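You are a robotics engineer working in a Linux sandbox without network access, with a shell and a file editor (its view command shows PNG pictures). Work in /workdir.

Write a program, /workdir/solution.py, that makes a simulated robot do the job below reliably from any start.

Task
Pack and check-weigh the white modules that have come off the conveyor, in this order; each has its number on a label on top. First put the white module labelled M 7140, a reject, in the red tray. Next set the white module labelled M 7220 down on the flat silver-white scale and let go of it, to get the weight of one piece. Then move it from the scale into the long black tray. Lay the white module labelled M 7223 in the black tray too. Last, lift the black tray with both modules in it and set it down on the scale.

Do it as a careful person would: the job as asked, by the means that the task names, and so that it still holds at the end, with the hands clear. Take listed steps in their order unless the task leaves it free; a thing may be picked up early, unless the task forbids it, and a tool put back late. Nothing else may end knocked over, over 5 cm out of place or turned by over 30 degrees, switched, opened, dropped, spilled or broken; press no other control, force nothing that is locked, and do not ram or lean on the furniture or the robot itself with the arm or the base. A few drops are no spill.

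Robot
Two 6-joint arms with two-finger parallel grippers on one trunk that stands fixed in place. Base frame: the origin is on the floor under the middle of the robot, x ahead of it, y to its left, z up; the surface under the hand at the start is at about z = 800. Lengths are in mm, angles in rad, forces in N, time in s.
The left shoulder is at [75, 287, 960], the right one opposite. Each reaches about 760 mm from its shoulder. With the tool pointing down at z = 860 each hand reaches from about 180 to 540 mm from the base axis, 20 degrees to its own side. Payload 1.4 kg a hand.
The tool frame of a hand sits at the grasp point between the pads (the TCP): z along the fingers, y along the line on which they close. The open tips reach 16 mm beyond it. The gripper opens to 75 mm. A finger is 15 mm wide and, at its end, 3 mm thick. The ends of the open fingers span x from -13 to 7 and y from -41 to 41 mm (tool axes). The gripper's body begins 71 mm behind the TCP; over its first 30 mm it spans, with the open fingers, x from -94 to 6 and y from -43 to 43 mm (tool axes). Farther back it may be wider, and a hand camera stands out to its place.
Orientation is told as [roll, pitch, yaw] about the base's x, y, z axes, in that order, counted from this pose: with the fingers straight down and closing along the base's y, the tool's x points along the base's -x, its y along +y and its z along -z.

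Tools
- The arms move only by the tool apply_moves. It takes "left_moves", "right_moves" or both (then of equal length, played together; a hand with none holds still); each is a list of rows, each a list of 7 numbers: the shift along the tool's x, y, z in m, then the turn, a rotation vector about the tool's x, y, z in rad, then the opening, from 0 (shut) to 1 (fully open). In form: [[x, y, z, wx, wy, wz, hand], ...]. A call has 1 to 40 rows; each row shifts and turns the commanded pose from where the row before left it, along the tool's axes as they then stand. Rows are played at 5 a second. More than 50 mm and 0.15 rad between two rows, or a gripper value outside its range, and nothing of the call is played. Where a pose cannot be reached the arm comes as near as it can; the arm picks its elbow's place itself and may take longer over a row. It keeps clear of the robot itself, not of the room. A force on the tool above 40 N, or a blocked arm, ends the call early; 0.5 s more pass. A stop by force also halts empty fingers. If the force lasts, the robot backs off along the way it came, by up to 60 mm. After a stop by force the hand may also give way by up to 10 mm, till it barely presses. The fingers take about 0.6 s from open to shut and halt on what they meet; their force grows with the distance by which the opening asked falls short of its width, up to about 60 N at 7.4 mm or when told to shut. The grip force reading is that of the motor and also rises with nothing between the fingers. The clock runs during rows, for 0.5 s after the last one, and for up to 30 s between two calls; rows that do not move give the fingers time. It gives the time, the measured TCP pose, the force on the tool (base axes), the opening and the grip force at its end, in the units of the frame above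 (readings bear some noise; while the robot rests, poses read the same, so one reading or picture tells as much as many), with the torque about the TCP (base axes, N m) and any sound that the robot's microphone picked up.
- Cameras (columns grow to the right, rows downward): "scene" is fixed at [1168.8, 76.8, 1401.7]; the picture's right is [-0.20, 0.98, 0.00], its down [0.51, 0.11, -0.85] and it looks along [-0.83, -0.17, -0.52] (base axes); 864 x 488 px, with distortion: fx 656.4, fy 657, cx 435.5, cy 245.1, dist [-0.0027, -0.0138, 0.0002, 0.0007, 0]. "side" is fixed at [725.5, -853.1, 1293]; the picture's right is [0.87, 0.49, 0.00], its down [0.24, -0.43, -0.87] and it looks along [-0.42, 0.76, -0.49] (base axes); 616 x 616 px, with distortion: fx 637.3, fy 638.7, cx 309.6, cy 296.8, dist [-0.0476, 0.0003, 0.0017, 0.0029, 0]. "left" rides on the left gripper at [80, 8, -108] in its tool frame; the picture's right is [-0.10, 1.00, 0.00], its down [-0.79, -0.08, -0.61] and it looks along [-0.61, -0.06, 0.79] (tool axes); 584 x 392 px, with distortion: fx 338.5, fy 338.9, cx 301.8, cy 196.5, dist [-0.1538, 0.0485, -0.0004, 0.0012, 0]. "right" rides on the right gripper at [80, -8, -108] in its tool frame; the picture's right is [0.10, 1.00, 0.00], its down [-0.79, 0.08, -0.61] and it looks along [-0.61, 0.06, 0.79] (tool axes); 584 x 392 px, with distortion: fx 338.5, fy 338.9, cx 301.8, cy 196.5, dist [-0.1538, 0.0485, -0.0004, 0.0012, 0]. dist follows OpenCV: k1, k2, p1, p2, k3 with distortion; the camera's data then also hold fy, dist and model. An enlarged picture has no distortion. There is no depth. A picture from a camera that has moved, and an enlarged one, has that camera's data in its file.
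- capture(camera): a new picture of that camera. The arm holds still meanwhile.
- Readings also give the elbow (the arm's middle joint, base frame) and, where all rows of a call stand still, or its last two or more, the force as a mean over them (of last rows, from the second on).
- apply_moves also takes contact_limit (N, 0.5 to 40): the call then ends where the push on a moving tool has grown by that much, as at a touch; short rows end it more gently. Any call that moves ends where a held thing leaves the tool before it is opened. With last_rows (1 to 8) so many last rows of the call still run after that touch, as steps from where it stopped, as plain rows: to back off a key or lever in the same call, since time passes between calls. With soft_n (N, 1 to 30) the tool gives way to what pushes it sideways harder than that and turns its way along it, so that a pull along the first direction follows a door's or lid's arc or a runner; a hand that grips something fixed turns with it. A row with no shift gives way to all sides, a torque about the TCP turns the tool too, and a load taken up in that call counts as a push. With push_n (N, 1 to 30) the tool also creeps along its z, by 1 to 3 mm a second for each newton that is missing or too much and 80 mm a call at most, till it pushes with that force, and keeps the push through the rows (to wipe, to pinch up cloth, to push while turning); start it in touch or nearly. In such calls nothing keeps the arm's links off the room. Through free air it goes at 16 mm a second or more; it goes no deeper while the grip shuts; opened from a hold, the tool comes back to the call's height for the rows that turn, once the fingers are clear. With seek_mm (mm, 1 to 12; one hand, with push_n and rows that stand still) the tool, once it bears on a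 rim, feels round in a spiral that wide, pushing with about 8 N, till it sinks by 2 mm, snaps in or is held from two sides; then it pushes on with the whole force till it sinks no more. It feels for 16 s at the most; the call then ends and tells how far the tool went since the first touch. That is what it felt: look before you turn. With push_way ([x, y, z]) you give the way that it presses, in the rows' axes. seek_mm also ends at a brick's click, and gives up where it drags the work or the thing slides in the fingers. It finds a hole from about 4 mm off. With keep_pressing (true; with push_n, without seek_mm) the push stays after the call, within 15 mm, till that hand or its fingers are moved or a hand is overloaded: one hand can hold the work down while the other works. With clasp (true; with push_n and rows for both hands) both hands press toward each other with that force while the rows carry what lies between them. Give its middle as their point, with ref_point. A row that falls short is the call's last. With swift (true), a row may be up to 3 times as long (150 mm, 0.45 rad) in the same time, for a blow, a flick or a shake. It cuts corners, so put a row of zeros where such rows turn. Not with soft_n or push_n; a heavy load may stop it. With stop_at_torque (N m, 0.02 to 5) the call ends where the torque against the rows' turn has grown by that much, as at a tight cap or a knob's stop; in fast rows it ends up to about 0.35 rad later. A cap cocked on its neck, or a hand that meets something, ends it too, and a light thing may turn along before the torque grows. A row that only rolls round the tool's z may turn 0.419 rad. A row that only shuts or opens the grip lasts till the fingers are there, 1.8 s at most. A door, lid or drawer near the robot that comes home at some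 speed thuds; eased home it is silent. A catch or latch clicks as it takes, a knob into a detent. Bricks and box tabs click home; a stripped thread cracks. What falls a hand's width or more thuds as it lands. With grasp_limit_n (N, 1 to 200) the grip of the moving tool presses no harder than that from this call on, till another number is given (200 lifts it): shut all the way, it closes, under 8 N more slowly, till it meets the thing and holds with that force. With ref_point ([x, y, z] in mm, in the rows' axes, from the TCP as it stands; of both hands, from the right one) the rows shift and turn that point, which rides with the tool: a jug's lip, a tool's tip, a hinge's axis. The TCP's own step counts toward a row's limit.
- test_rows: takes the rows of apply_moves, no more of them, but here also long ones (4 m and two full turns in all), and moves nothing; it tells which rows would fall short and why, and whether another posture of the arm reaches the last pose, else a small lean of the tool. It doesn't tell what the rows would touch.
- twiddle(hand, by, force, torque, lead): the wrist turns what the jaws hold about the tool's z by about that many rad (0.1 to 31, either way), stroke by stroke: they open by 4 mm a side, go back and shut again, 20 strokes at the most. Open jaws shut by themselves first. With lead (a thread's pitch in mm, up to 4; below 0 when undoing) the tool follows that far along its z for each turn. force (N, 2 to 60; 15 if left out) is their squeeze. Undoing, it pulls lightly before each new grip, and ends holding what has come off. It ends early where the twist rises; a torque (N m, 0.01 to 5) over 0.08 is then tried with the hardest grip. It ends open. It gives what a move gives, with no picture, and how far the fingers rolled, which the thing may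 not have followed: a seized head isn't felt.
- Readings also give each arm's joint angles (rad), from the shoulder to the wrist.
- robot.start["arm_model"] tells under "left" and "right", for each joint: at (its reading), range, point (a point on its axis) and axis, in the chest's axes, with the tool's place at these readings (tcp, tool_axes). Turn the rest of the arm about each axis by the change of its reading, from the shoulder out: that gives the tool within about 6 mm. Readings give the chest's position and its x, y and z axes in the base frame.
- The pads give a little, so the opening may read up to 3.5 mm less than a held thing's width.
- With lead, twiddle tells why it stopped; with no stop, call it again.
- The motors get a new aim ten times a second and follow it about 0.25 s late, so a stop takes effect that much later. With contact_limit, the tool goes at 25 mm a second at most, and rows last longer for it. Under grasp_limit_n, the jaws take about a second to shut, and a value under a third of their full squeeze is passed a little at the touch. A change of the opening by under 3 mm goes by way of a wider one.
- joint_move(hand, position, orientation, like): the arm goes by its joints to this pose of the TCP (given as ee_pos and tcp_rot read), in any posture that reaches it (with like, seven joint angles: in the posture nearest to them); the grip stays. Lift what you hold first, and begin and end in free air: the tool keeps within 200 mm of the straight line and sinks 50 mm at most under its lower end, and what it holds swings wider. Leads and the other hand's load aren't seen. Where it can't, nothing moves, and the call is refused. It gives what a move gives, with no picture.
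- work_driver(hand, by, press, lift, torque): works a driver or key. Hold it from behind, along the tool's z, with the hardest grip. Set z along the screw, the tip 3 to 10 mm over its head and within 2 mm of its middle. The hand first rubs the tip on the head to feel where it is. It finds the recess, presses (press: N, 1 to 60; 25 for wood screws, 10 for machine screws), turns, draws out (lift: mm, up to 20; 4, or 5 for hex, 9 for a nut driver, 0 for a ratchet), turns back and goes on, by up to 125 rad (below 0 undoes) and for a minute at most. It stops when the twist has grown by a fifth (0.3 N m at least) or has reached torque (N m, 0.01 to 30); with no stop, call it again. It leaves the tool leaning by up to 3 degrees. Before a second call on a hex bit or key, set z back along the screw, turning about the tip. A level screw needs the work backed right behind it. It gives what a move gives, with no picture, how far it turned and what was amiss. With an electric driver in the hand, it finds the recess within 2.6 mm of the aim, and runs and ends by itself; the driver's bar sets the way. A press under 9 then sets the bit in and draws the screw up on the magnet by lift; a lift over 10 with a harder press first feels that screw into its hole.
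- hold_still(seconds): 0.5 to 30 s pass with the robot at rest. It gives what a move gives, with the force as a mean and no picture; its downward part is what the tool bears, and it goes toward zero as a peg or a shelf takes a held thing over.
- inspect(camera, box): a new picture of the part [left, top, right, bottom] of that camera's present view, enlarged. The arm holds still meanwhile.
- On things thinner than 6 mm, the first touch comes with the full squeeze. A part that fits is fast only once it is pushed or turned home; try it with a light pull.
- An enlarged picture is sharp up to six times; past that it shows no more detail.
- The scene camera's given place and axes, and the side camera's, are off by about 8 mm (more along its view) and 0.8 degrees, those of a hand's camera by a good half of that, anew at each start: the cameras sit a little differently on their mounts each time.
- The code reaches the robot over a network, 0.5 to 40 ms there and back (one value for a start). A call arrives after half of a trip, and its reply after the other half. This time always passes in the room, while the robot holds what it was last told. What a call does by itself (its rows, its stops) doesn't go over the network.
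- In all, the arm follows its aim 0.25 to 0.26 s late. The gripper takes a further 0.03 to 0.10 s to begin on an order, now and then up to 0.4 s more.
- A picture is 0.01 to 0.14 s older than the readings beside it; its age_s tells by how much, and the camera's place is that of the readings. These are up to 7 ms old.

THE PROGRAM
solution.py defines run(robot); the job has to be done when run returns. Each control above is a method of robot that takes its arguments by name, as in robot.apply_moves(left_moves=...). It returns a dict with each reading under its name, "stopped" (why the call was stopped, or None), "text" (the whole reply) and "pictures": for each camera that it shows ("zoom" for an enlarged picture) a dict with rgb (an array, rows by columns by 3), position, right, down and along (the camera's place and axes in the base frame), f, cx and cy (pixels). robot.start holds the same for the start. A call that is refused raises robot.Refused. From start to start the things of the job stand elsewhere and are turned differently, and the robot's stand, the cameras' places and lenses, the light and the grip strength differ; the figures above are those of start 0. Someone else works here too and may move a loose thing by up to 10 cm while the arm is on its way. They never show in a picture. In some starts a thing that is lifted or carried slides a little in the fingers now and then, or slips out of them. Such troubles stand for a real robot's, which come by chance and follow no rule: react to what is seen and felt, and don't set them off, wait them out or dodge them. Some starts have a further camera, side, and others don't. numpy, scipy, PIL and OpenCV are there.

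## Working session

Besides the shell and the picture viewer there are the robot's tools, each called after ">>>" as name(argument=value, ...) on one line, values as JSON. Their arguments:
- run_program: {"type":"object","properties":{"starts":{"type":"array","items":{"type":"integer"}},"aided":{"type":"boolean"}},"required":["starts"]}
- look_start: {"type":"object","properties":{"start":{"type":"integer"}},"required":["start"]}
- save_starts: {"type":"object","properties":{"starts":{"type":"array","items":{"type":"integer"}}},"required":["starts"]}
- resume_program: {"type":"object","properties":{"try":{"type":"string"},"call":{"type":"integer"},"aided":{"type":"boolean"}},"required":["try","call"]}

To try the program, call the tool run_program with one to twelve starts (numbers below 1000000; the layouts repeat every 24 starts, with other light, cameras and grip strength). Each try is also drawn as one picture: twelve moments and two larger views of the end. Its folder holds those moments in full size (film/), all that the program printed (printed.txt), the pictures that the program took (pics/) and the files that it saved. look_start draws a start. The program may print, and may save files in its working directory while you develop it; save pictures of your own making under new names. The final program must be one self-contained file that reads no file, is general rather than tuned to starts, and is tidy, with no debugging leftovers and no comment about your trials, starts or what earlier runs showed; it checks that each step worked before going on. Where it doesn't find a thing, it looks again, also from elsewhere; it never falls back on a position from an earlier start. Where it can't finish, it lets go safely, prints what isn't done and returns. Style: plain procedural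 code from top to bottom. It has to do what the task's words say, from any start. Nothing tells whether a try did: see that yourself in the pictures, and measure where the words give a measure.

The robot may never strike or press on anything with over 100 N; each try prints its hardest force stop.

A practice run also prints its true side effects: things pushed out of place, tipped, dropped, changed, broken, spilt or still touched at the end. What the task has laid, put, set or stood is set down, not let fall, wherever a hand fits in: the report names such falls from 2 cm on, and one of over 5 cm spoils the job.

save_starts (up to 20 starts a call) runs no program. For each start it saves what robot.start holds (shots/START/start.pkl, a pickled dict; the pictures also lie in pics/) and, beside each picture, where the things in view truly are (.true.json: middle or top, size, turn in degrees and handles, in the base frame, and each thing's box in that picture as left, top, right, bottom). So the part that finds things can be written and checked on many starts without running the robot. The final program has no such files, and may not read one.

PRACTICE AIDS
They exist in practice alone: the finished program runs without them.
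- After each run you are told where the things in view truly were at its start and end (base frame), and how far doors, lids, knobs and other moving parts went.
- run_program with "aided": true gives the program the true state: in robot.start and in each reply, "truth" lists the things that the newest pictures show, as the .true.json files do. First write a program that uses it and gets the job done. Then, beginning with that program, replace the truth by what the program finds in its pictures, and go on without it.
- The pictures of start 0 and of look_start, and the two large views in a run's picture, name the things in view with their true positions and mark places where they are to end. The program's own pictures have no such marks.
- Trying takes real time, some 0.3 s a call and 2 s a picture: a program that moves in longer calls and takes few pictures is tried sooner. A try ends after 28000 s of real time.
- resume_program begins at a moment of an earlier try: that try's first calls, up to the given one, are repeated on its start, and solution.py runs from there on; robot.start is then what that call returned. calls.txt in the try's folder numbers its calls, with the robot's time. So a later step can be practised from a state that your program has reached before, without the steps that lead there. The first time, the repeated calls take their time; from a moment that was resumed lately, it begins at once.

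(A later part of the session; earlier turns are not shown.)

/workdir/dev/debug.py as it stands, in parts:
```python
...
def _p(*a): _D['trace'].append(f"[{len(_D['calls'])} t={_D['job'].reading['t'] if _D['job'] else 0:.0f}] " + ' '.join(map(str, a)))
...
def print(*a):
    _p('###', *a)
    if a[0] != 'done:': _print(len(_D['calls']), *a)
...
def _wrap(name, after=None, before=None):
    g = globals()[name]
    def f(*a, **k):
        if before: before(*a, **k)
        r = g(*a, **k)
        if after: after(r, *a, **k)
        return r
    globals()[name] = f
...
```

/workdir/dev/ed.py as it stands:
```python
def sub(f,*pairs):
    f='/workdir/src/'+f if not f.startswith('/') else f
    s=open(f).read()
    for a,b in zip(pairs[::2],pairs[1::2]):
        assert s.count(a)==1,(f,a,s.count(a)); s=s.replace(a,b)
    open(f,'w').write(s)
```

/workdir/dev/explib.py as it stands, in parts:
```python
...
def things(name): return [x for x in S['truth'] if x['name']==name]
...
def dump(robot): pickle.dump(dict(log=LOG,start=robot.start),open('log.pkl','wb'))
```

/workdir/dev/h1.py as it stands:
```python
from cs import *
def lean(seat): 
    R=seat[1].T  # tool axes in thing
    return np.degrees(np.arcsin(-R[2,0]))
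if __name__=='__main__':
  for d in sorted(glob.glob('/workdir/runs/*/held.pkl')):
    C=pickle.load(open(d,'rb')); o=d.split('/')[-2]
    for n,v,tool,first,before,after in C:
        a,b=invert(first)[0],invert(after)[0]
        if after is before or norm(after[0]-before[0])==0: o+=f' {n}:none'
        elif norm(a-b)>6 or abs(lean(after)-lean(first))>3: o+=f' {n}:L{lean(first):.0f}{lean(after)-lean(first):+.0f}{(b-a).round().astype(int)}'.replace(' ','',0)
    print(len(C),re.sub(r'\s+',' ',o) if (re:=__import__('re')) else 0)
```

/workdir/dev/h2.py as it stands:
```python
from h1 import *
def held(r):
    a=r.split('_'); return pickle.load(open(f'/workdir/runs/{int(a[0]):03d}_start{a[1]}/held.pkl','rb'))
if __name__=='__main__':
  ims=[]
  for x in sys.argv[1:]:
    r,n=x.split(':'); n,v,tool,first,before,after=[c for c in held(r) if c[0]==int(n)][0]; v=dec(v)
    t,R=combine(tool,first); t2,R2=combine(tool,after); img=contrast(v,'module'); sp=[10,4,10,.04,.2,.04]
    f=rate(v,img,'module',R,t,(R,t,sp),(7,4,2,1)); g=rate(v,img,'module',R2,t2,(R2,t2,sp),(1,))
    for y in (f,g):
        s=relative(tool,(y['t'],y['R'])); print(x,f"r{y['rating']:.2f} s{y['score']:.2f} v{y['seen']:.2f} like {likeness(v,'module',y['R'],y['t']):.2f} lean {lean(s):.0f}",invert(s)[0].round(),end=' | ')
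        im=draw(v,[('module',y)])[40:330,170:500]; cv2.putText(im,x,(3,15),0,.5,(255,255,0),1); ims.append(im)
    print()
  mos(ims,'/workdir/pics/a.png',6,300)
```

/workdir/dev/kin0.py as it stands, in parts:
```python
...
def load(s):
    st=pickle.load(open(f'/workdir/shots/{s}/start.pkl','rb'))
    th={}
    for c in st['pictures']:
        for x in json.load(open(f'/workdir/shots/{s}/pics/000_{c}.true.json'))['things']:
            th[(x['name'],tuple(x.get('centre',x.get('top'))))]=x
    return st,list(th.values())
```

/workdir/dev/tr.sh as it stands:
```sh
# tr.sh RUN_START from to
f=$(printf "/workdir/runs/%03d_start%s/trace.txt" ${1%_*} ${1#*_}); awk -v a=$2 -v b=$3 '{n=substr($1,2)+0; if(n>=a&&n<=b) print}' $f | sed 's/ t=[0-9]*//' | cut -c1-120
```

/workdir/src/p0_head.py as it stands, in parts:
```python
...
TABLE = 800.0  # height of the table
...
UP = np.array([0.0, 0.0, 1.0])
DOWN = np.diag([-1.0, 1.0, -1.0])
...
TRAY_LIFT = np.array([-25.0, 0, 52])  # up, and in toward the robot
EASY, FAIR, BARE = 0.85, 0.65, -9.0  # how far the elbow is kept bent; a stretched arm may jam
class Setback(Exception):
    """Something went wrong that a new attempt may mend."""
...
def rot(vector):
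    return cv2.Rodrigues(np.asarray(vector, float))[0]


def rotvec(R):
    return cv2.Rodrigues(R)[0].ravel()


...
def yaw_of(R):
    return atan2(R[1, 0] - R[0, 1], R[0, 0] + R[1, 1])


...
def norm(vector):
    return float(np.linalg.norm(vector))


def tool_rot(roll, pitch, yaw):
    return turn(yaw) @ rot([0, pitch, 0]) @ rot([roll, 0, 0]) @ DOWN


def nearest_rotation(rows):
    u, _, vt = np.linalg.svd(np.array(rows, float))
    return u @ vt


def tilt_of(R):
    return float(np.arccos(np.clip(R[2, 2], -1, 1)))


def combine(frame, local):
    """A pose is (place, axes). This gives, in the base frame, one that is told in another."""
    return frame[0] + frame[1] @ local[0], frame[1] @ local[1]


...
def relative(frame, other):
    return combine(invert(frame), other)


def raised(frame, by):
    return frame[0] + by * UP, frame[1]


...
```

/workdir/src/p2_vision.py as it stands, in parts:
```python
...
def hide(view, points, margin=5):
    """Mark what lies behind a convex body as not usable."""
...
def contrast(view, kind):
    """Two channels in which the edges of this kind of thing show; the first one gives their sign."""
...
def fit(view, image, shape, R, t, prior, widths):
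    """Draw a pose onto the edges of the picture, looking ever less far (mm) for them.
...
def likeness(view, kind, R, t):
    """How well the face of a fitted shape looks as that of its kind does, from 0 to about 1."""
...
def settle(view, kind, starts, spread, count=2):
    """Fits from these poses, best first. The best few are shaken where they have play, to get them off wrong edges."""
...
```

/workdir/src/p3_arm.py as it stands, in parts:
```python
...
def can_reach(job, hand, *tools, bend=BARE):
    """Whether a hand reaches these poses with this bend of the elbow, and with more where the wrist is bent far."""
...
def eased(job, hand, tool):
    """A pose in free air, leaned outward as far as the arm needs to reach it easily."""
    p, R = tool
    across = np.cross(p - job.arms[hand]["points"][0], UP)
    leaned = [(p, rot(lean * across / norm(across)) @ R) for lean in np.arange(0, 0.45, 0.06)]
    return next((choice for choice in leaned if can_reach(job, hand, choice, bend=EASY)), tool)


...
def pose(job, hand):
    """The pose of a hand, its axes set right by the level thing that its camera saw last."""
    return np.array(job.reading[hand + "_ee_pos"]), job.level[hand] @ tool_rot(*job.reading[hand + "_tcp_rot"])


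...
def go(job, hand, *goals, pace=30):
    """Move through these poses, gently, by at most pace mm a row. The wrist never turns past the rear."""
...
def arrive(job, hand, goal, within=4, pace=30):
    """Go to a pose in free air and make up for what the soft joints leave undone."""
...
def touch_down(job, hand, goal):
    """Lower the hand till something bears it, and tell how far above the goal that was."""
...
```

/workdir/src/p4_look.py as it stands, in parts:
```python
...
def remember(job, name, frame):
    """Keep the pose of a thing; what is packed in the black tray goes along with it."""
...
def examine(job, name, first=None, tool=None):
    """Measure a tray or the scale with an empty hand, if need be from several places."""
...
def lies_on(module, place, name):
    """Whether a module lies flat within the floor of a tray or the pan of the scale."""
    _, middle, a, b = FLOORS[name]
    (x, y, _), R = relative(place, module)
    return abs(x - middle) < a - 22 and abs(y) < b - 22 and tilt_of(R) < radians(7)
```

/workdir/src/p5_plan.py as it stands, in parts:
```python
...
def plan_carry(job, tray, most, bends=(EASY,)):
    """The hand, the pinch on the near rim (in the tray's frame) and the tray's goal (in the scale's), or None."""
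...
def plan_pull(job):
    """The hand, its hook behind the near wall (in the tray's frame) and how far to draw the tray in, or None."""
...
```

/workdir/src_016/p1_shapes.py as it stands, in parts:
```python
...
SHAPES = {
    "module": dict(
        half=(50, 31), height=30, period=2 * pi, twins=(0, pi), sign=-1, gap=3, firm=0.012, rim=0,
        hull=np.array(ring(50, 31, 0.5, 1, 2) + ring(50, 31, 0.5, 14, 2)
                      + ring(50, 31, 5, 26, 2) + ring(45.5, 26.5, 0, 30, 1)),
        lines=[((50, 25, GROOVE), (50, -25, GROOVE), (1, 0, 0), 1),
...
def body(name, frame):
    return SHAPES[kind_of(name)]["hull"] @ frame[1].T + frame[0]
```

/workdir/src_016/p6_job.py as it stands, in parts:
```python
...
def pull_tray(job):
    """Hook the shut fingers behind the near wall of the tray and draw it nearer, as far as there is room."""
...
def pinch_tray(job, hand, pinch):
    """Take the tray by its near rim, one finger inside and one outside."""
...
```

```bash
cd /workdir && cat src/p6_job.py
```

```text
# ---------------------------------------------------------------- holding and letting go

def holds(job):
    return job.load is not None and job.reading[job.hand + "_grip_width"] > 1.5


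def take_hold(job, name, least, most):
    """Shut the fingers on a thing of this width, and keep where it was taken and how it sits in them."""
    width = set_fingers(job, job.hand, 0)
    if not least < width < most:
        raise Setback(f"the fingers did not shut on {title(name)}")
    tool = pose(job, job.hand)
    job.load = SimpleNamespace(name=name, origin=tool, seat=relative(tool, job.things[name]))


def let_go(job):
    """Open the hand and draw it back along its fingers."""
    hand, opening = job.hand, 1.0
    if job.load:
        p, R = combine(pose(job, hand), job.load.seat)
        p[2] = min(p[2], TABLE + 18)
        remember(job, job.load.name, (p, turn(yaw_of(R))))
        opening = 0.4 if job.load.name == "black" else 1.0
    job.load = None
    set_fingers(job, hand, opening)
    start = pose(job, hand)
    go(job, hand, backed(start, 40), eased(job, hand, backed(start, 90)), pace=14)


def recover(job):
    """After a setback: set down what is still held where it came from, and clear the hand."""
    try:
        play(job, job.hand, [np.zeros(6)] * 3)
        if holds(job):
            origin = job.load.origin
            if norm(pose(job, job.hand)[0] - origin[0]) > 15:
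                p, R = pose(job, job.hand)
                height = max(p[2], origin[0][2] + 48)
                go(job, job.hand, (np.r_[p[:2], height], R), (np.r_[origin[0][:2], height], origin[1]), pace=15)
                arrive(job, job.hand, raised(origin, 30), pace=15)
            touch_down(job, job.hand, origin)
    except Setback as setback:
        print("while setting down:", setback)
    for _ in range(2):
        try:
            if job.load is None and job.opening[job.hand] > 0 and pose(job, job.hand)[0][2] < TABLE + 70:
                go(job, job.hand, backed(pose(job, job.hand), 80), pace=14)
            elif job.load or job.opening[job.hand] == 0:
                let_go(job)
            return
        except Setback as setback:
            print("while clearing the hand:", setback)


# ---------------------------------------------------------------- moving a module

def pick_module(job, hand, label, grasp):
    """Line the open hand up over the module, following it till it lies still, and take it."""
    take_turn(job, hand)
    job.opening[hand] = 1.0
    travel(job, hand, backed(combine(job.things[label], grasp), 90))
    for look in range(12):
        before = job.things[label]
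        found = sight_module(job, take_view(job, hand), label)
        if found is None:
            lose(job, label)
        take = combine(note(job, hand, label, found), grasp)
        if not can_reach(job, hand, take, backed(take, 40)):
            raise Setback(f"{title(label)} needs another grasp")
        off, askew = relative(take, pose(job, hand))
        askew, slack = norm(rotvec(askew)), 1 + look / 8
        still = look > 0 and norm(job.things[label][0] - before[0]) < 5 * slack
        if still and off[2] > -55 and abs(off[0]) < 4 * slack and abs(off[1]) < 1.8 * slack and askew < 0.03 * slack:
            break
        go(job, hand, backed(take, 40 if norm(off[:2]) < 20 and askew < 0.2 else 90), pace=20)
    else:
        raise Setback(f"could not line up with {title(label)}")
    go(job, hand, take, pace=9)
    if relative(take, pose(job, hand))[0][2] < -4:
        go(job, hand, take, pace=9)
    if relative(take, pose(job, hand))[0][2] < -8:
        raise Setback(f"the fingers did not get round {title(label)}")
    take_hold(job, label, 56, 66)


def view_with_load(job):
    """A view from the hand that carries. It shows how a module sits in the fingers; the load is masked."""
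    if not holds(job):
        raise Setback(f"{title(job.load.name)} slipped out of the fingers")
    tool, view = pose(job, job.hand), take_view(job, job.hand)
    t, R = combine(tool, job.load.seat)
    if job.load.name != "black":
        swings = [rot(angle * tool[1][:, 1]) for angle in (0, -0.15, 0.15, -0.35, 0.35)]
        starts = [(S @ R, tool[0] + S @ (t - tool[0]) - sunk * UP) for S in swings for sunk in (0, 8)]
        found = settle(view, "module", starts, [10, 4, 10, 0.04, 0.2, 0.04])[0]
        if found["rating"] > 0.3:
            t, R = found["t"], found["R"]
            job.load.seat = relative(tool, (t, R))
    hide(view, body(job.load.name, (t, R)), 8)
    return view


def tool_for(job, goal, planned):
    """The pose of the hand that puts its module at goal, as level as the arm can hold it there."""
    seat = job.load.seat
    level = goal[1] @ seat[1].T
    choices = [planned @ rot(share * rotvec(planned.T @ level)) for share in (1, 0.5, 0)]
    for R in choices + [planned @ rot([0, -more, 0]) for more in (0.07, 0.14)]:
        tool = goal[0] - R @ seat[0], R
        tool = raised(tool, goal[0][2] + 1 - body(job.load.name, combine(tool, seat))[:, 2].min())
        if R[2, 2] < -0.64 and can_reach(job, job.hand, tool, raised(tool, 40)):
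            return tool
    raise Setback(f"{title(job.load.name)} needs another grasp")


def lay_module(job, name, berth, grasp, level):
    """Carry the held module low over the table to a tray or the scale and set it down there."""
    hand = job.hand
    over = 48 - FLOORS[name][0]
    near, blind = False, 0
    for _ in range(8):
        goal = combine(job.things[name], berth)
        put = tool_for(job, goal, goal[1] @ grasp[1])
        job.level[hand] = level
        hover = raised(put, over)
        if not near:
            back = vantage(job, hand, hover, name)[0] - hover[0]
            hover = hover[0] + back * min(1, 60 / max(norm(back), 1)), hover[1]
        arrive(job, hand, hover, within=4 if near else 7, pace=16)
        before = job.things[name]
        spread = [3, 3, 2, 0.01, 0.01, 0.03] if near else [25, 25, 3, 0.012, 0.012, 0.2]
        found = sight_place(job, view_with_load(job), name, spread, 0 if near else 120)
        blind = blind + 1 if found is None else 0
        if blind == 2:
            raise Setback(f"{title(name)} is not in sight")
        moved = 0 if blind else norm(note(job, hand, name, found, False)[0] - before[0])
        if near and not blind and moved < 8:
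            goal = combine(job.things[name], berth)
            put = tool_for(job, goal, goal[1] @ grasp[1])
            arrive(job, hand, raised(put, over - 10), within=4, pace=12)
            if norm((pose(job, hand)[0] - put[0])[:2]) > 8:
                break
            if touch_down(job, hand, put) < 10:
                return let_go(job)
            go(job, hand, raised(pose(job, hand), 35), pace=12)
        near = not near and moved < 25
    raise Setback(f"could not set the module down in {title(name)}")


def is_laid(job, label, name):
    """Whether the module under the hand is seen to lie flat in a tray or on the scale."""
    hand = job.hand
    job.packed.pop(label, None)
    view = take_view(job, hand)
    found = sight_module(job, view, label)
    if found is None:
        lose(job, label)
    module = note(job, hand, label, found, False)
    found = sight_place(job, view, name, [10, 10, 6, 0.03, 0.03, 0.1], 20)
    if found is None or found["rating"] < 0.4:
        examine(job, name, hand)
    else:
        note(job, hand, name, found, False)
    laid = lies_on(module, job.things[name], name)
    if laid and name == "black":
        job.packed[label] = relative(job.things[name], module)
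    return laid


def lift_module(job, label):
    on_scale = lies_on(job.things[label], job.things["scale"], "scale")
    arrive(job, job.hand, raised(pose(job, job.hand), 32 if on_scale else 48), within=8, pace=12)
    view_with_load(job)


def move_module(job, label, name):
    job.packed.pop(label, None)
    plan, measured_by = None, None
    for _ in range(3):
        plan = plan_move(job, job.things[label], job.things[name], berths(job, label, name))
        if measured_by is not None and (plan is None or plan[0] == measured_by):
            break
        hand, grasp, berth = plan or (None, None, None)
        examine(job, name, hand, plan and combine(combine(job.things[name], berth), grasp))
        measured_by, level = job.hand, job.level[job.hand]
    if plan is None:
        (hand, grasp, berth), stop = plan_halfway(job, label, name)
        pick_module(job, hand, label, grasp)
        lift_module(job, label)
        put = combine(combine(stop, berth), grasp)
        arrive(job, hand, raised(put, 55), pace=16)
        touch_down(job, hand, raised(put, 10))
        let_go(job)
        raise Setback(f"{title(label)} has to change hands")
    hand, grasp, berth = plan
    pick_module(job, hand, label, grasp)
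    lift_module(job, label)
    lay_module(job, name, berth, grasp, level)
    if not is_laid(job, label, name):
        raise Setback(f"{title(label)} does not lie flat in its place")


# ---------------------------------------------------------------- moving the black tray

def pull_tray(job):
    """Hook the shut fingers behind the near wall of the tray and draw it nearer, as far as there is room."""
    tray, way = job.things["black"], np.array([-1.0, 0, 0])
    distance = 0
    while distance < 150 and is_free(job, "black", (tray[0] + (distance + 15) * way, tray[1]), 6):
        distance += 15
        if plan_carry(job, (tray[0] + (distance - 20) * way, tray[1]), 20):
            break
    spot_in_tray = combine(tray, (np.array([gap_in_tray(job), np.copysign(25, invert(tray)[0][1]), 26]), DOWN))[0]
    for lean, hand in product(range(10, 41, 5), HANDS):
        hook = spot_in_tray, tool_rot(0, -radians(lean), wrap(yaw_of(tray[1]) + pi / 2, pi))
        end = hook[0] + (distance + 25) * way, hook[1]
        if distance and can_reach(job, hand, hook, end, raised(hook, 45)):
            examine(job, "black", hand, hook)
            if job.hand != hand or norm(job.things["black"][0] - tray[0]) > 40:
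                raise Setback("the black tray has moved")
            hook, end = (combine(job.things["black"], relative(tray, tool)) for tool in (hook, end))
            job.opening[hand] = 0
            arrive(job, hand, raised(hook, 45))
            if touch_down(job, hand, hook) > 12:
                raise Setback("the fingers did not get into the black tray")
            height = pose(job, hand)[0][2] + 4
            go(job, hand, (np.r_[end[0][:2], height], end[1]), pace=10)
            go(job, hand, (pose(job, hand)[0] - 8 * way, end[1]), raised(end, 70), pace=14)
            remember(job, "black", (job.things["black"][0] + distance * way, tray[1]))
            job.opening[hand] = 1.0
            return


def pinch_tray(job, hand, pinch):
    """Take the tray by its near rim, one finger inside and one outside."""
    take_turn(job, hand)
    job.opening[hand] = 0.55
    travel(job, hand, backed(combine(job.things["black"], pinch), 90))
    for look in range(6):
        before = job.things["black"]
        spread = [3, 12, 8, 0.04, 0.04, 0.07] if look == 0 else [2, 6, 4, 0.015, 0.015, 0.03]
        found = sight_place(job, take_view(job, hand), "black", spread, 0 if look else 110)
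        if found is None or norm(found["t"] - before[0]) > 45:
            raise Setback("the black tray has moved")
        take = combine(note(job, hand, "black", found), pinch)
        off = relative(take, pose(job, hand))[0]
        if look > 0 and norm(job.things["black"][0] - before[0]) < 8 and norm(off[:2]) < 7:
            break
        arrive(job, hand, backed(take, 45), pace=20)
    else:
        raise Setback("could not line up with the black tray")
    go(job, hand, raised(take, 14), pace=12)
    if touch_down(job, hand, take) > 12:
        raise Setback("the fingers did not get over the rim of the black tray")
    take_hold(job, "black", 1.5, 10)


def carry_tray(job, berth, pinch):
    """Lift the tray, bring it in toward the robot, then over the scale, and set it down on the pan."""
    hand, start = job.hand, pose(job, job.hand)
    lift = max(25, TABLE + 75 - start[0][2]) if lies_on(job.things["black"], job.things["scale"], "scale") else 52
    arrive(job, hand, raised(start, lift), within=8, pace=8)
    view_with_load(job)
    put = combine(combine(job.things["scale"], berth), pinch)
    shift = put[0] - start[0]
    bend = start[0] + [min(shift[0], 0.3 * shift[0]), 0.3 * shift[1], lift]
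    go(job, hand, (bend, start[1] @ rot(0.6 * rotvec(start[1].T @ put[1]))), pace=14)
    for _ in range(4):
        arrive(job, hand, raised(put, 36), within=6, pace=14)
        before = job.things["scale"]
        found = sight_place(job, view_with_load(job), "scale", [15, 15, 8, 0.04, 0.04, 0.1], 120)
        if found is None or found["rating"] < 0.35:
            break
        goal = combine(note(job, hand, "scale", found, False), berth)
        put = combine((goal[0], turn(yaw_of(goal[1]))), pinch)
        if norm((found["t"] - before[0])[:2]) < 25:
            break
    arrive(job, hand, raised(put, 30), within=6, pace=10)
    touch_down(job, hand, put)
    let_go(job)


def check_load(job):
    """See from close by that both modules are in the black tray, and put back one that is not."""
    for label in (SAMPLE, SECOND):
        plan = plan_move(job, job.things[label], job.things["black"], berths(job, label, "black"))
        if plan:
            take_turn(job, plan[0])
            travel(job, plan[0], backed(combine(job.things[label], plan[1]), 100))
        if not (plan and is_laid(job, label, "black")):
            move_module(job, label, "black")


def move_tray(job):
    if plan_carry(job, job.things["black"], 25) is None:
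        carrier = job.hand
        pull_tray(job)
        examine(job, "black", carrier)
    plan = plan_carry(job, job.things["black"], 35)
    if plan is None:
        raise Setback("no hand reaches the rim of the black tray")
    hand, pinch, berth = plan
    pinch_tray(job, hand, pinch)
    job.tray_lifted = True
    carry_tray(job, berth, pinch)


def weigh_tray(job):
    """Move the tray till it is seen to stand across the pan with both modules in it."""
    for _ in range(3):
        examine(job, "scale")
        examine(job, "black", job.hand)
        if job.tray_lifted:
            (x, y, _), R = relative(job.things["scale"], job.things["black"])
            check_load(job)
            if abs(x - FLOORS["scale"][1]) < 25 and abs(y) < 40 and abs(R[0, 0]) < 0.4:
                return
        move_tray(job)
    raise Setback("the black tray does not stand on the pan")


# ---------------------------------------------------------------- the job

def survey(job):
    for hand in HANDS:
        park(job, hand)
    find(job, [REJECT, SAMPLE, SECOND, "red", "black", "scale"])
    places = np.array([job.things[label][0] for label in (REJECT, SAMPLE, SECOND)])
    job.row = places[:, 1].min(), places[:, 1].max()
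    job.front = min(body(name, job.things[name])[:, 0].min() for name in job.things) + 15


def weigh_module(job):
    move_module(job, SAMPLE, "scale")
    job.reading = job.robot.hold_still(seconds=2)


def attempt(job, step):
    for _ in range(7):
        try:
            step(job)
            return True
        except (Setback, job.robot.Refused) as setback:
            print("setback:", setback)
            recover(job)
    return False


def run(robot):
    start = robot.start
    job = SimpleNamespace(
        robot=robot, reading=start, hand="left", load=None, tray_lifted=False,
        things={}, packed={}, searches={},
        arms={hand: arm_model(start, hand) for hand in HANDS},
        mounts={hand: camera_mount(start, hand) for hand in HANDS},
        level={hand: np.eye(3) for hand in HANDS}, opening={hand: 1.0 for hand in HANDS})
    steps = [("find the modules, the trays and the scale", survey),
             (f"put M {REJECT} in the red tray", lambda job: move_module(job, REJECT, "red")),
             (f"weigh M {SAMPLE}", weigh_module),
             (f"lay M {SAMPLE} in the black tray", lambda job: move_module(job, SAMPLE, "black")),
             (f"lay M {SECOND} in the black tray", lambda job: move_module(job, SECOND, "black")),
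             ("set the black tray on the scale", weigh_tray)]
    while steps and attempt(job, steps[0][1]):
        print("done:", steps.pop(0)[0])
    attempt(job, lambda job: park(job, job.hand))
    for words, _ in steps:
        print("NOT done:", words)
```

```bash
cd /workdir && cat dev/debug.py dev/h3.py dev/rp.py; cat tr.sh mk.sh; ls dev runs
```

```text
# ======== practice-only tracing
import pickle as _pk, traceback as _tb, time as _tm
_D = dict(calls=[], truth={}, job=None, n=0, views=[])
_NM = {'reject tray': 'red', 'parts tray': 'black', 'kitchen scale': 'scale', 'radio module': 'module'}
def _r(x, n=0): return np.round(np.asarray(x, float), n).tolist() if n else np.round(np.asarray(x, float)).astype(int).tolist()
def _p(*a): _D['trace'].append(f"[{len(_D['calls'])} t={_D['job'].reading['t'] if _D['job'] else 0:.0f}] " + ' '.join(map(str, a)))
_print = print
def print(*a):
    _p('###', *a)
    if a[0] != 'done:': _print(len(_D['calls']), *a)
def _case(fn, v, *a): _D['cases'].append((len(_D['calls']), fn, dict(v, rgb=cv2.imencode('.png', v['rgb'].astype(np.uint8))[1], usable=cv2.imencode('.png', v['usable'].astype(np.uint8))[1]), a))
class _Rob:
    def __init__(s, r): s.r = r; s.start = r.start; s.Refused = r.Refused
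    def __getattr__(s, n):
        def f(**k):
            r = getattr(s.r, n)(**k)
            q = {a: b for a, b in r.items() if a != 'text'}
            if q.get('pictures'): q['pictures'] = {c: dict(v, rgb=cv2.imencode('.png', v['rgb'])[1].tobytes()) for c, v in q['pictures'].items()}
            _D['calls'].append((n, k, q))
            if r.get('truth'): _D['truth'] = r['truth']
            return r
        return f
def _true(name, t):
    c = [x for x in _D['truth'] if _NM.get(x['name']) == kind_of(name)]
    if not c: return ''
    x = min(c, key=lambda x: norm(np.array(x['centre']) - t)); return f"err {_r(t - np.r_[x['centre'][:2], x['foot_top_z'][0]])}"
def _wrap(name, after=None, before=None):
    g = globals()[name]
    def f(*a, **k):
        if before: before(*a, **k)
        r = g(*a, **k)
        if after: after(r, *a, **k)
        return r
    globals()[name] = f
def _show(view, kind, f, tag):
    im = np.clip(view['rgb'], 0, 255).astype(np.uint8); im[view['usable'] == 0] //= 2
    if f:
        for p in np.clip(edge_points(view, SHAPES[kind], f['R'], f['t'], True)[1], -9999, 9999): cv2.circle(im, (int(p[0] * 16), int(p[1] * 16)), 16, (0, 230, 0), -1, cv2.LINE_AA, 4)
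    cv2.putText(im, f"{len(_D['calls'])} {tag}", (5, 22), 0, .7, (255, 255, 0), 2)
    _D['views'].append((len(_D['calls']), kind, f['rating'] if f else 0, cv2.imencode('.jpg', im[..., ::-1])[1].tobytes()))
def _q(f): return f"r{f['rating']:.2f} s{f['score']:.2f} v{f['seen']:.2f} tilt {_r(np.degrees(rotvec(f['R'] @ turn(-yaw_of(f['R']))))[:2], 1)}" if f else 'NONE'
_wrap('sight_module', lambda r, job, v, l: (_case('module', v, l, job.things[l], r), _show(v, 'module', r, l), _p('module', l, _q(r))))
_wrap('sight_place', lambda r, job, v, kind, *a: (_case('place', v, kind, SimpleNamespace(things=dict(job.things), load=job.load and SimpleNamespace(name=job.load.name)), a, r), _show(v, kind, r, kind), _p('place', kind, _q(r), 'shift', r and _r(r['t'] - job.things[kind][0]))))
_wrap('remember', lambda r, job, n, fr: _p('   ->', n, _r(r[0]), round(np.degrees(yaw_of(r[1]))), _true(n, r[0])))
_wrap('spot', lambda r, job, c, names: _p('spot', c, sorted(r)))
_wrap('touch_down', lambda r, job, h, g: _p('touch', round(r, 1), 'xy', _r((pose(job, h)[0] - g[0])[:2]), 'F', job.reading[h + '_contact_force']))
_wrap('take_hold', lambda r, job, n, *a: _p('hold', n, job.reading[job.hand + '_grip_width'], 'tool in thing', _r(invert(job.load.seat)[0], 1)))
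_wrap('view_with_load', lambda r, job: _p('seat', _r(invert(job.load.seat)[0], 1), 'lean', round(np.degrees(tilt_of(job.load.seat[1] @ DOWN)), 1), 'w', job.reading[job.hand + '_grip_width'], 'z', job.reading[job.hand + '_ee_pos'][2]))
_wrap('pick_module', before=lambda job, h, l, g: _p('PICK', l, h, 'lean', round(np.degrees(tilt_of(g[1] @ DOWN))), _r(g[0])))
_wrap('pinch_tray', before=lambda job, h, g: _p('PINCH', h, 'lean', round(np.degrees(tilt_of(g[1] @ DOWN))), _r(g[0])))
_wrap('pull_tray', before=lambda job: _p('PULL'))
_wrap('survey', before=lambda job: _D.update(job=job))
_run = run
def run(robot):
    _D.update(calls=[], views=[], cases=[], trace=[], job=None, truth={})
    try: _run(_Rob(robot))
    except Exception: print(_tb.format_exc())
    finally:
        _pk.dump(dict(start=dict(robot.start), calls=_D['calls'], views=_D['views'], cases=_D['cases']), open('log.pkl', 'wb')); open('trace.txt', 'w').write('\n'.join(_D['trace']) + '\n'); print('END t', _D['job'].reading['t'], 'cpu', round(_tm.process_time()))
from h2 import *
def square(seat):
    t,R=seat
    R=nearest_rotation(R*[[1,0,1],[0,1,0],[1,0,1]]); return t*[1,0,1],R
def fit_seat(v,tool,seat,like=False):
    t,R=combine(tool,square(seat)); img=contrast(v,'module'); sp=[8,1.5,8,.015,.1,.015]; out=[]
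    for ang in (0,-.2,.2):
      for sunk in (0,-7,7,14,21):
        for along in (0,-12,12):
          S=rot(ang*tool[1][:,1]); R1,t1=S@R,tool[0]+S@(t+R@[along,0,-sunk]-tool[0])
          f=fit(v,img,SHAPES['module'],R1,t1,(R1,t1,sp),(7,4,2,1))
          f['rating']=f['score']*f['seen']**.3*(likeness(v,'module',f['R'],f['t']) if like else 1)
          f['credit']=f['rating']-.5*norm(rotvec(f['R']@R.T))-.003*norm(f['t']-t); out.append(f)
    return max(out,key=lambda f:f['credit'])
if __name__=='__main__':
  ims=[]
  for d in sorted(glob.glob('/workdir/runs/*/held.pkl')):
    C=pickle.load(open(d,'rb')); o=d.split('/')[-2][1:].replace('start',''); last=None; rs=[]
    for n,v,tool,first,before,after in C:
        if last is None or norm(last[0]-first[0])>0: seat=first
        last=first; f=fit_seat(dec(v),tool,seat); new=relative(tool,(f['t'],f['R'])); rs.append(f['rating'])
        a,b=invert(square(seat))[0],invert(new)[0]
        if f['rating']<.45 or norm(a-b)>6 or abs(lean(new)-lean(seat))>3: o+=f" {n}:r{f['rating']:.2f} L{lean(seat):.0f}{lean(new)-lean(seat):+.0f}({b[0]-a[0]:.0f},{b[2]-a[2]:.0f})"
        if f['rating']<.45 or norm(a-b)>6 or abs(lean(new)-lean(seat))>3:
            im=draw(dec(v),[('module',f)])[10:330,160:510]; cv2.putText(im,o.split()[0]+f':{n}',(3,15),0,.6,(255,0,0),2); ims.append(im)
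        if f['rating']>.3: seat=new
    print(f'{np.median(rs):.2f}',o)
  mos(ims[:18],'/workdir/pics/a.png',6,290)
# replay a logged run with the code it ran with; collect in-hand cases
import sys,glob,pickle,builtins
run_id,src=sys.argv[1],sys.argv[2]
for _f in sorted(glob.glob(f'/workdir/{src}/p*.py')): exec(compile(open(_f).read(),_f,'exec'))
class Done(BaseException): pass
class Rob:
    class Refused(Exception): pass
    def __init__(s,D): s.D=D; s.start=D['start']; s.n=0
    def __getattr__(s,n):
        def f(**k):
            if s.n>=len(s.D['calls']) or s.D['calls'][s.n][0]!=n: raise Done()
            r=dict(s.D['calls'][s.n][2]); s.n+=1
            if r.get('pictures'): r['pictures']={c:dict(v,rgb=cv2.imdecode(np.frombuffer(v['rgb'],np.uint8),1)) for c,v in r['pictures'].items()}
            return r
        return f
_vl,_tv=view_with_load,take_view
def take_view(job,*a,**k):
    v=_tv(job,*a,**k); G['v']=dict(v,usable=v['usable'].copy()); return v
def view_with_load(job):
    seat=job.load.seat; r=_vl(job); v=G['v']
    if job.load.name!='black':
        if not hasattr(job.load,'first'): job.load.first=seat
        C.append((job.robot.n,dict(v,rgb=cv2.imencode('.png',v['rgb'].astype(np.uint8))[1],usable=cv2.imencode('.png',v['usable'].astype(np.uint8))[1]),pose(job,job.hand),job.load.first,seat,job.load.seat))
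    return r
print=lambda *a:0
for s in sys.argv[3:]:
    d=f'/workdir/runs/{int(run_id):03d}_start{s}'; D=pickle.load(open(d+'/log.pkl','rb')); G={}; C=[]; rob=Rob(D)
    try: run(rob)
    except Done: pass
    pickle.dump(C,open(d+'/held.pkl','wb')); builtins.print(s,rob.n,len(D['calls']),len(C),flush=True)
cd /workdir; if [ "$1" = final ]; then cat src/p*.py > solution.py; else cat src/p*.py dev/debug.py > solution.py; fi; python3 -c "import solution"
dev:
avg.pkl
blackfeat.pkl
bm.py
bp.py
c10.py
c11.py
c2.py
c3.py
c4.py
c5.py
c6.py
c7.py
c8.py
c9.py
cand.py
cand_8_1.pkl
cand_8_2.pkl
cand_8_3.pkl
cand_8_4.pkl
cand_8_5.pkl
cand_8_6.pkl
cand_9_10.pkl
cand_9_11.pkl
cand_9_2.pkl
cand_9_4.pkl
cand_9_5.pkl
cand_9_7.pkl
cand_9_8.pkl
cand_9_9.pkl
cl.py
cm.py
cs.py
d1.py
d10.py
d11.py
d12.py
d13.py
d14.py
d15.py
d2.py
d3.py
d4.py
d5.py
d6.py
d7.py
d8.py
d9.py
debug.py
e1.py
e2.py
ed.py
explib.py
f1.py
f2.py
f3.py
g1.py
g2.py
g3.py
g4.py
g5.py
g6.py
g7.py
g8.py
g9.py
h1.py
h2.py
h3.py
kin0.py
kinpart.py
lg.py
lib.py
reach.py
rp.py
scalecand.pkl
sm.py
t1.py
t2.py
t3.py
t4.py
t5.py
t6.py
t7.py
t8.py
t9.py
tops.pkl
tr.sh
v0.py
v1.py
v2.py
vw.py

runs:
003_start0
004_start22
005_start22
006_start11
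006_start20
006_start7
007_start0
008_start1
008_start2
008_start3
008_start4
008_start5
008_start6
009_start10
009_start11
009_start2
009_start4
009_start5
009_start7
009_start8
009_start9
010_start2
011_start2
012_start10
012_start13
012_start14
012_start16
012_start19
012_start21
012_start23
012_start4
013_start0
013_start12
013_start15
013_start17
013_start18
013_start20
013_start22
013_start3
014_start22
015_start22
016_start25
016_start26
016_start28
016_start29
016_start32
016_start34
016_start37
016_start38
016_start40
016_start43
016_start45
016_start46
017_start26
017_start45cat: tr.sh: No such file or directory
```

```bash
cd /workdir/dev && cat h2.py cs.py lib.py ed.py tr.sh vw.py d15.py | head -120
```

```text
from h1 import *
def held(r):
    a=r.split('_'); return pickle.load(open(f'/workdir/runs/{int(a[0]):03d}_start{a[1]}/held.pkl','rb'))
if __name__=='__main__':
  ims=[]
  for x in sys.argv[1:]:
    r,n=x.split(':'); n,v,tool,first,before,after=[c for c in held(r) if c[0]==int(n)][0]; v=dec(v)
    t,R=combine(tool,first); t2,R2=combine(tool,after); img=contrast(v,'module'); sp=[10,4,10,.04,.2,.04]
    f=rate(v,img,'module',R,t,(R,t,sp),(7,4,2,1)); g=rate(v,img,'module',R2,t2,(R2,t2,sp),(1,))
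    for y in (f,g):
        s=relative(tool,(y['t'],y['R'])); print(x,f"r{y['rating']:.2f} s{y['score']:.2f} v{y['seen']:.2f} like {likeness(v,'module',y['R'],y['t']):.2f} lean {lean(s):.0f}",invert(s)[0].round(),end=' | ')
        im=draw(v,[('module',y)])[40:330,170:500]; cv2.putText(im,x,(3,15),0,.5,(255,255,0),1); ims.append(im)
    print()
  mos(ims,'/workdir/pics/a.png',6,300)
from lib import *
def loadrun(r):
    a=r.split('_'); return pickle.load(open(glob.glob(f'/workdir/runs/{int(a[0]):03d}_start{a[1]}/log.pkl')[0],'rb'))
def dec(v): return dict(v,rgb=cv2.imdecode(v['rgb'],1).astype(np.float32),usable=cv2.imdecode(v['usable'],0).astype(np.float32))
def tilt(R): return np.degrees(rotvec(R@turn(-yaw_of(R))))[:2].round(1)
def case(r,n,kind=None):
    D=loadrun(r) if isinstance(r,str) else r
    for c in D['cases']:
        if c[0]==n and (kind is None or c[1]==kind): return dec(c[2]),c[3]
def q(f): return f"r{f['rating']:.2f} s{f['score']:.2f} v{f['seen']:.2f} t {f['t'].round()} yaw {np.degrees(yaw_of(f['R'])):.0f} tilt {tilt(f['R'])}" if f else 'NONE'
import glob,pickle,json,sys,time
sys.path.insert(0,'/workdir')
for _f in sorted(glob.glob('/workdir/src/p*.py')): exec(compile(open(_f).read(),_f,'exec'))
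from lg import lg
from mos import mos
from kin0 import load
NAMES={'red':'reject tray','black':'parts tray','scale':'kitchen scale','module':'radio module'}
def truth(th,kind): return [(np.r_[x['centre'][:2],x['foot_top_z'][0]],radians(x['yaw']+(90 if kind=='scale' else 0))) for x in th if x['name']==NAMES[kind]]
def draw(v,things,im=None):
    if im is None: im=np.clip(v['rgb'],0,255).astype(np.uint8).copy(); im[v['usable']==0]=im[v['usable']==0]//2+np.uint8([0,0,60])
    for kind,f in things:
        _,uv,_,_=edge_points(v,SHAPES[kind] if isinstance(kind,str) else kind,f['R'],f['t'],True)
        for p in np.clip(uv,-9999,9999): cv2.circle(im,(int(p[0]*16),int(p[1]*16)),14,(0,230,0),-1,cv2.LINE_AA,4)
    return im
def sub(f,*pairs):
    f='/workdir/src/'+f if not f.startswith('/') else f
    s=open(f).read()
    for a,b in zip(pairs[::2],pairs[1::2]):
        assert s.count(a)==1,(f,a,s.count(a)); s=s.replace(a,b)
    open(f,'w').write(s)
# tr.sh RUN_START from to
f=$(printf "/workdir/runs/%03d_start%s/trace.txt" ${1%_*} ${1#*_}); awk -v a=$2 -v b=$3 '{n=substr($1,2)+0; if(n>=a&&n<=b) print}' $f | sed 's/ t=[0-9]*//' | cut -c1-120
import pickle,glob,sys,cv2,numpy as np
sys.path.insert(0,'/workdir')
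from mos import mos
a=sys.argv[1].split('_'); D=pickle.load(open(glob.glob(f'/workdir/runs/{int(a[0]):03d}_start{a[1]}/log.pkl')[0],'rb'))
sel=sys.argv[4:]; ims=[cv2.imdecode(np.frombuffer(j,np.uint8),1)[...,::-1] for n,k,r,j in D['views'] if str(n) in sel or k in sel or f'{n}{k[0]}' in sel]
for s in sel:
    if s[0]=='p': ims+=[cv2.imdecode(np.frombuffer(v['rgb'],np.uint8),1) for v in D['calls'][int(s[1:])-1][2]['pictures'].values()]
mos(ims,'/workdir/pics/a.png',int(sys.argv[2]),int(sys.argv[3]))
from cs import *
D=loadrun(sys.argv[1]); ims=[]
for n in map(int,sys.argv[2:]):
    v,(kind,job,a,r)=case(D,n,'place')
    t,R=job.things[kind]
    v=dict(v,usable=v['usable'].copy())
    for name in LABELS:
        if not job.load or job.load.name not in (name,'black'): hide(v,body(name,job.things[name]))
    print(n,a,'was',t.round(),round(np.degrees(yaw_of(R))),q(r))
    for sp in (a[0],[25,25,3,.012,.012,.2],[15,15,10,.05,.05,.1]):
        f=settle(v,kind,[(R,t)],sp)[0]; print('   ',sp,q(f),'like',round(likeness(v,kind,f['R'],f['t']),2))
        if sp is a[0] or sp[2]==10: ims.append(draw(v,[(kind,f)]))
mos(ims,'/workdir/pics/a.png',4,440)
```

```bash
cd /workdir/dev && cat > h4.py <<'EOF'
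from h2 import *
def squared(seat):
    t,R=seat
    return t*[1,0,1], nearest_rotation(R*[[1,0,1],[0,1,0],[1,0,1]])
def fits(v,tool,seat):
    t,R=combine(tool,seat); img=contrast(v,'module'); sp=[6,1.5,6,.015,.1,.015]; out=[]
    for ang,sunk,along in product((0,-.2,.2),(0,-7,7,14,21),(0,-12,12)):
          S=rot(ang*tool[1][:,1]); R1,t1=S@R,tool[0]+S@(t+R@[along,0,-sunk]-tool[0])
          f=fit(v,img,SHAPES['module'],R1,t1,(R1,t1,sp),(7,4,2,1))
          f['rating']=f['score']*f['seen']**.3
          f['like']=likeness(v,'module',f['R'],f['t'])
          f['ang']=norm(rotvec(f['R']@R.T)); f['d']=R.T@(f['t']-t); f['start']=(ang,sunk,along); out.append(f)
    return out
if __name__=='__main__':
  res={}
  for d in sorted(glob.glob('/workdir/runs/*/held.pkl')):
    C=pickle.load(open(d,'rb')); o=d.split('/')[-2][1:].replace('start','')
    for n,v,tool,first,before,after in C:
        res[o,n]=(first,tool,fits(dec(v),tool,squared(first)))
  pickle.dump(res,open('h4.pkl','wb'))
  print(len(res))
EOF
time python3 h4.py
cat > h5.py <<'EOF'
from h2 import *
res=pickle.load(open('h4.pkl','rb'))
for (o,n),(first,tool,F) in res.items():
    f0=F[0]; b=max(F,key=lambda f:f['rating']-.5*f['ang']-.003*norm(f['d']))
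    s=lambda f:f"r{f['rating']:.2f} l{f['like']:.2f} a{np.degrees(f['ang']):.0f} d({f['d'][0]:.0f},{f['d'][2]:.0f})"
    if norm(b['d'])>6 or b['ang']>.06 or norm(f0['d'])>6: print(o,n,f'L{lean(first):.0f}',s(f0),'|',s(b))
EOF
python3 h5.py
```

```text
255
13_3 131 L40 r0.15 l0.90 a0 d(-1,-2) | r0.30 l0.90 a1 d(0,-16)
13_3 211 L35 r0.23 l0.90 a0 d(-0,1) | r0.61 l1.00 a1 d(-8,-18)
13_3 215 L35 r0.22 l0.90 a0 d(1,-0) | r0.63 l1.00 a1 d(-7,-19)
13_3 218 L35 r0.20 l0.90 a2 d(2,1) | r0.63 l0.98 a1 d(-9,-18)
16_25 114 L35 r0.58 l1.00 a1 d(-2,1) | r0.63 l0.90 a2 d(-10,4)
16_26 238 L36 r0.36 l0.72 a5 d(1,2) | r0.79 l1.00 a2 d(-15,1)
16_26 241 L36 r0.34 l0.69 a6 d(0,2) | r0.75 l1.00 a2 d(-15,1)
16_26 245 L36 r0.47 l0.95 a3 d(-5,2) | r0.75 l1.00 a2 d(-15,1)
16_26 248 L36 r0.33 l0.73 a5 d(1,2) | r0.76 l1.00 a2 d(-15,1)
16_26 253 L36 r0.33 l0.72 a5 d(1,2) | r0.77 l1.00 a2 d(-15,1)
16_26 257 L36 r0.33 l0.72 a5 d(1,2) | r0.75 l1.00 a2 d(-15,1)
16_29 144 L40 r0.39 l0.90 a0 d(-1,-1) | r0.66 l1.00 a4 d(1,-3)
16_29 148 L40 r0.40 l0.90 a0 d(1,-0) | r0.73 l1.00 a3 d(9,-1)
16_29 151 L40 r0.42 l0.90 a0 d(1,-0) | r0.78 l1.00 a3 d(9,-1)
16_32 157 L40 r0.60 l1.00 a0 d(-1,1) | r0.67 l0.90 a1 d(-8,3)
16_34 235 L45 r0.33 l0.90 a0 d(1,-2) | r0.61 l0.90 a1 d(-16,-6)
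16_34 241 L45 r0.39 l0.90 a2 d(1,-4) | r0.64 l0.90 a10 d(3,-5)
16_34 244 L45 r0.51 l0.90 a2 d(4,-4) | r0.60 l0.90 a1 d(-14,-6)
16_34 248 L45 r0.38 l0.90 a2 d(1,-4) | r0.63 l0.90 a4 d(3,7)
16_34 325 L45 r0.61 l0.90 a1 d(1,0) | r0.66 l0.90 a2 d(10,2)
16_34 446 L45 r0.67 l0.90 a4 d(3,-0) | r0.67 l0.90 a4 d(3,-0)
16_34 450 L45 r0.67 l0.90 a4 d(3,-1) | r0.67 l0.90 a4 d(3,-1)
16_34 454 L45 r0.67 l0.90 a4 d(3,-0) | r0.67 l0.90 a4 d(3,-0)
16_34 492 L45 r0.41 l0.90 a1 d(-0,-2) | r0.58 l0.90 a4 d(-11,-8)
16_34 498 L45 r0.27 l0.90 a1 d(1,-2) | r0.51 l0.90 a3 d(7,9)
16_40 27 L15 r0.17 l0.00 a0 d(0,2) | r0.79 l1.00 a1 d(1,-22)
16_40 31 L15 r0.26 l0.18 a1 d(2,3) | r0.79 l1.00 a2 d(1,-21)
16_40 34 L15 r0.24 l0.01 a2 d(-0,-1) | r0.82 l1.00 a1 d(1,-21)
16_40 85 L10 r0.66 l1.00 a5 d(2,-7) | r0.78 l1.00 a5 d(1,-6)
16_45 150 L40 r0.56 l0.94 a0 d(-1,2) | r0.61 l0.90 a1 d(-8,3)
16_45 153 L40 r0.57 l1.00 a0 d(-1,2) | r0.63 l0.90 a1 d(-8,3)
real	1m31.725s
user	1m30.688s
sys	0m0.992s
```

```bash
cd /workdir/dev && cat > e3.py <<'EOF'
from ed import sub
sub('p6_job.py',
'''    tool = pose(job, job.hand)
    job.load = SimpleNamespace(name=name, origin=tool, seat=relative(tool, job.things[name]))
''','''    tool = pose(job, job.hand)
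    t, R = relative(tool, job.things[name])
    if name != "black":  # the pads centre and square a module
        t, R = t * [1, 0, 1], nearest_rotation(R * [[1, 0, 1], [0, 1, 0], [1, 0, 1]])
    job.load = SimpleNamespace(name=name, origin=tool, seat=(t, R))
''',
'''def view_with_load(job):
''','''def refit_seat(view, tool, seat):
    """How a module now sits in the fingers. It may have slid or swung, but that must be seen clearly."""
    t, R = combine(tool, seat)
    image, best_credit = contrast(view, "module"), 0.1
    for swing, along, sunk in product((0, -0.2, 0.2), (0, -12, 12), (0, -7, 7, 14, 21)):
        S = rot(swing * tool[1][:, 1])
        start = S @ R, tool[0] + S @ (t + R @ [along, 0, -sunk] - tool[0])
        found = fit(view, image, SHAPES["module"], *start, (*start, [6, 1.5, 6, 0.015, 0.1, 0.015]), (7, 4, 2, 1))
        rating = found["score"] * found["seen"] ** 0.3
        credit = rating - 0.5 * norm(rotvec(found["R"] @ R.T)) - 0.012 * norm(found["t"] - t)
        if rating > 0.3 and credit > best_credit:
            seat, best_credit = relative(tool, (found["t"], found["R"])), credit
    return seat


def view_with_load(job):
''',
'''    t, R = combine(tool, job.load.seat)
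    if job.load.name != "black":
        swings = [rot(angle * tool[1][:, 1]) for angle in (0, -0.15, 0.15, -0.35, 0.35)]
        starts = [(S @ R, tool[0] + S @ (t - tool[0]) - sunk * UP) for S in swings for sunk in (0, 8)]
        found = settle(view, "module", starts, [10, 4, 10, 0.04, 0.2, 0.04])[0]
        if found["rating"] > 0.3:
            t, R = found["t"], found["R"]
            job.load.seat = relative(tool, (t, R))
    hide(view, body(job.load.name, (t, R)), 8)
''','''    if job.load.name != "black":
        job.load.seat = refit_seat(view, tool, job.load.seat)
    hide(view, body(job.load.name, combine(tool, job.load.seat)), 8)
''',
'''    for R in choices + [planned @ rot([0, -more, 0]) for more in (0.07, 0.14)]:
''','''    choices += [planned @ rot([0, -more, 0]) for more in (0.07, 0.14)]
    for bend, R in product((FAIR - 0.1, BARE), choices):
''',
'''can_reach(job, job.hand, tool, raised(tool, 40)):''','''can_reach(job, job.hand, tool, raised(tool, 40), bend=bend):''')
s=open('/workdir/src/p6_job.py').read()
a=s.index('def pull_tray(job):'); b=s.index('def pinch_tray(')
s=s[:a]+'''def pull_tray(job, hand, hook, distance):
    """Hook the shut fingers behind the near wall of the tray and draw it nearer."""
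    before = job.things["black"]
    examine(job, "black", hand, combine(before, hook))
    t, R = job.things["black"]
    if job.hand != hand or norm(t - before[0]) > 40:
        raise Setback("the black tray has moved")
    hook = combine((t, R), hook)
    job.opening[hand] = 0
    arrive(job, hand, raised(hook, 45))
    if touch_down(job, hand, hook) > 12:
        raise Setback("the fingers did not get into the black tray")
    place = np.r_[hook[0][:2] - [distance + 25, 0], pose(job, hand)[0][2] + 4]
    end = eased(job, hand, (place, tool_rot(0, -radians(10), yaw_of(hook[1] @ DOWN))))
    go(job, hand, end, pace=10)
    go(job, hand, (pose(job, hand)[0] + [8, 0, 0], end[1]), eased(job, hand, raised(end, 70)), pace=14)
    remember(job, "black", (t - [distance, 0, 0], R))
    job.opening[hand] = 1.0


'''+s[b:]
open('/workdir/src/p6_job.py','w').write(s)
sub('p6_job.py',
'''    if plan_carry(job, job.things["black"], 25) is None:
        carrier = job.hand
        pull_tray(job)
        examine(job, "black", carrier)
    plan = plan_carry(job, job.things["black"], 35)
''','''    pull = plan_carry(job, job.things["black"], 25) is None and plan_pull(job)
    if pull:
        pull_tray(job, *pull)
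        examine(job, "black", job.hand)
    plan = plan_carry(job, job.things["black"], 35, (EASY, FAIR, BARE))
''',
'''    lift = max(25, TABLE + 75 - start[0][2]) if lies_on(job.things["black"], job.things["scale"], "scale") else 52
    arrive(job, hand, raised(start, lift), within=8, pace=8)
    view_with_load(job)
    put = combine(combine(job.things["scale"], berth), pinch)
    shift = put[0] - start[0]
    bend = start[0] + [min(shift[0], 0.3 * shift[0]), 0.3 * shift[1], lift]
    go(job, hand, (bend, start[1] @ rot(0.6 * rotvec(start[1].T @ put[1]))), pace=14)
''','''    lifted = start[0] + TRAY_LIFT, start[1]
    if lies_on(job.things["black"], job.things["scale"], "scale"):
        lifted = raised(start, 34)
    go(job, hand, raised(start, 34), lifted, pace=8)
    arrive(job, hand, lifted, within=8, pace=8)
    view_with_load(job)
    put = combine(combine(job.things["scale"], berth), pinch)
    shift = put[0] - lifted[0]
    corner = lifted[0] + [min(shift[0], 0.3 * shift[0]), 0.3 * shift[1], 0]
    go(job, hand, (corner, start[1] @ rot(0.6 * rotvec(start[1].T @ put[1]))), pace=14)
''')
sub('/workdir/dev/debug.py',"_wrap('pull_tray', before=lambda job: _p('PULL'))","_wrap('pull_tray', before=lambda job, h, g, d: _p('PULL', h, 'lean', round(np.degrees(tilt_of(g[1] @ DOWN))), d))")
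EOF
python3 e3.py && cd /workdir && sh mk.sh && cd dev && python3 d15.py 16_34 238 244 248 2>&1 | head -30; sh tr.sh 16_34 225 262
```

```text
Traceback (most recent call last):
  File "/workdir/dev/d15.py", line 4, in <module>
    v,(kind,job,a,r)=case(D,n,'place')
    ^^^^^^^^^^^^^^^^
TypeError: cannot unpack non-iterable NoneType object
[227] hold 7223 61.3 tool in thing [29.6, 0.3, 21.4]
[231] seat [29.5, 0.1, 20.1] lean 45.8 w 61.3 z 871.5
[235] seat [24.2, 1.0, 27.4] lean 65.8 w 61.3 z 872.3
[235] place black r0.41 s0.64 v0.43 tilt [0.1, 0.2] shift [2, 5, -1]
[235]    -> black [614, 37, 803] 40 
[241] seat [24.7, -0.2, 39.1] lean 56.2 w 61.3 z 897.6
[241] place black NONE shift None
[244] seat [15.7, -1.3, 41.0] lean 58.9 w 61.3 z 906.0
[244] place black r0.27 s0.50 v0.20 tilt [-0.0, 0.1] shift [-3, -5, 0]
[244]    -> black [611, 32, 803] 39 
[248] seat [0.7, -0.1, 40.7] lean 71.7 w 61.3 z 900.1
[248] place black NONE shift None
[248] ### setback: module M 7223 needs another grasp
[257] touch 3.9 xy [4, -5] F [1.1, -0.4, -0.5]
[257]    -> 7223 [389, 109, 789] 91 
```

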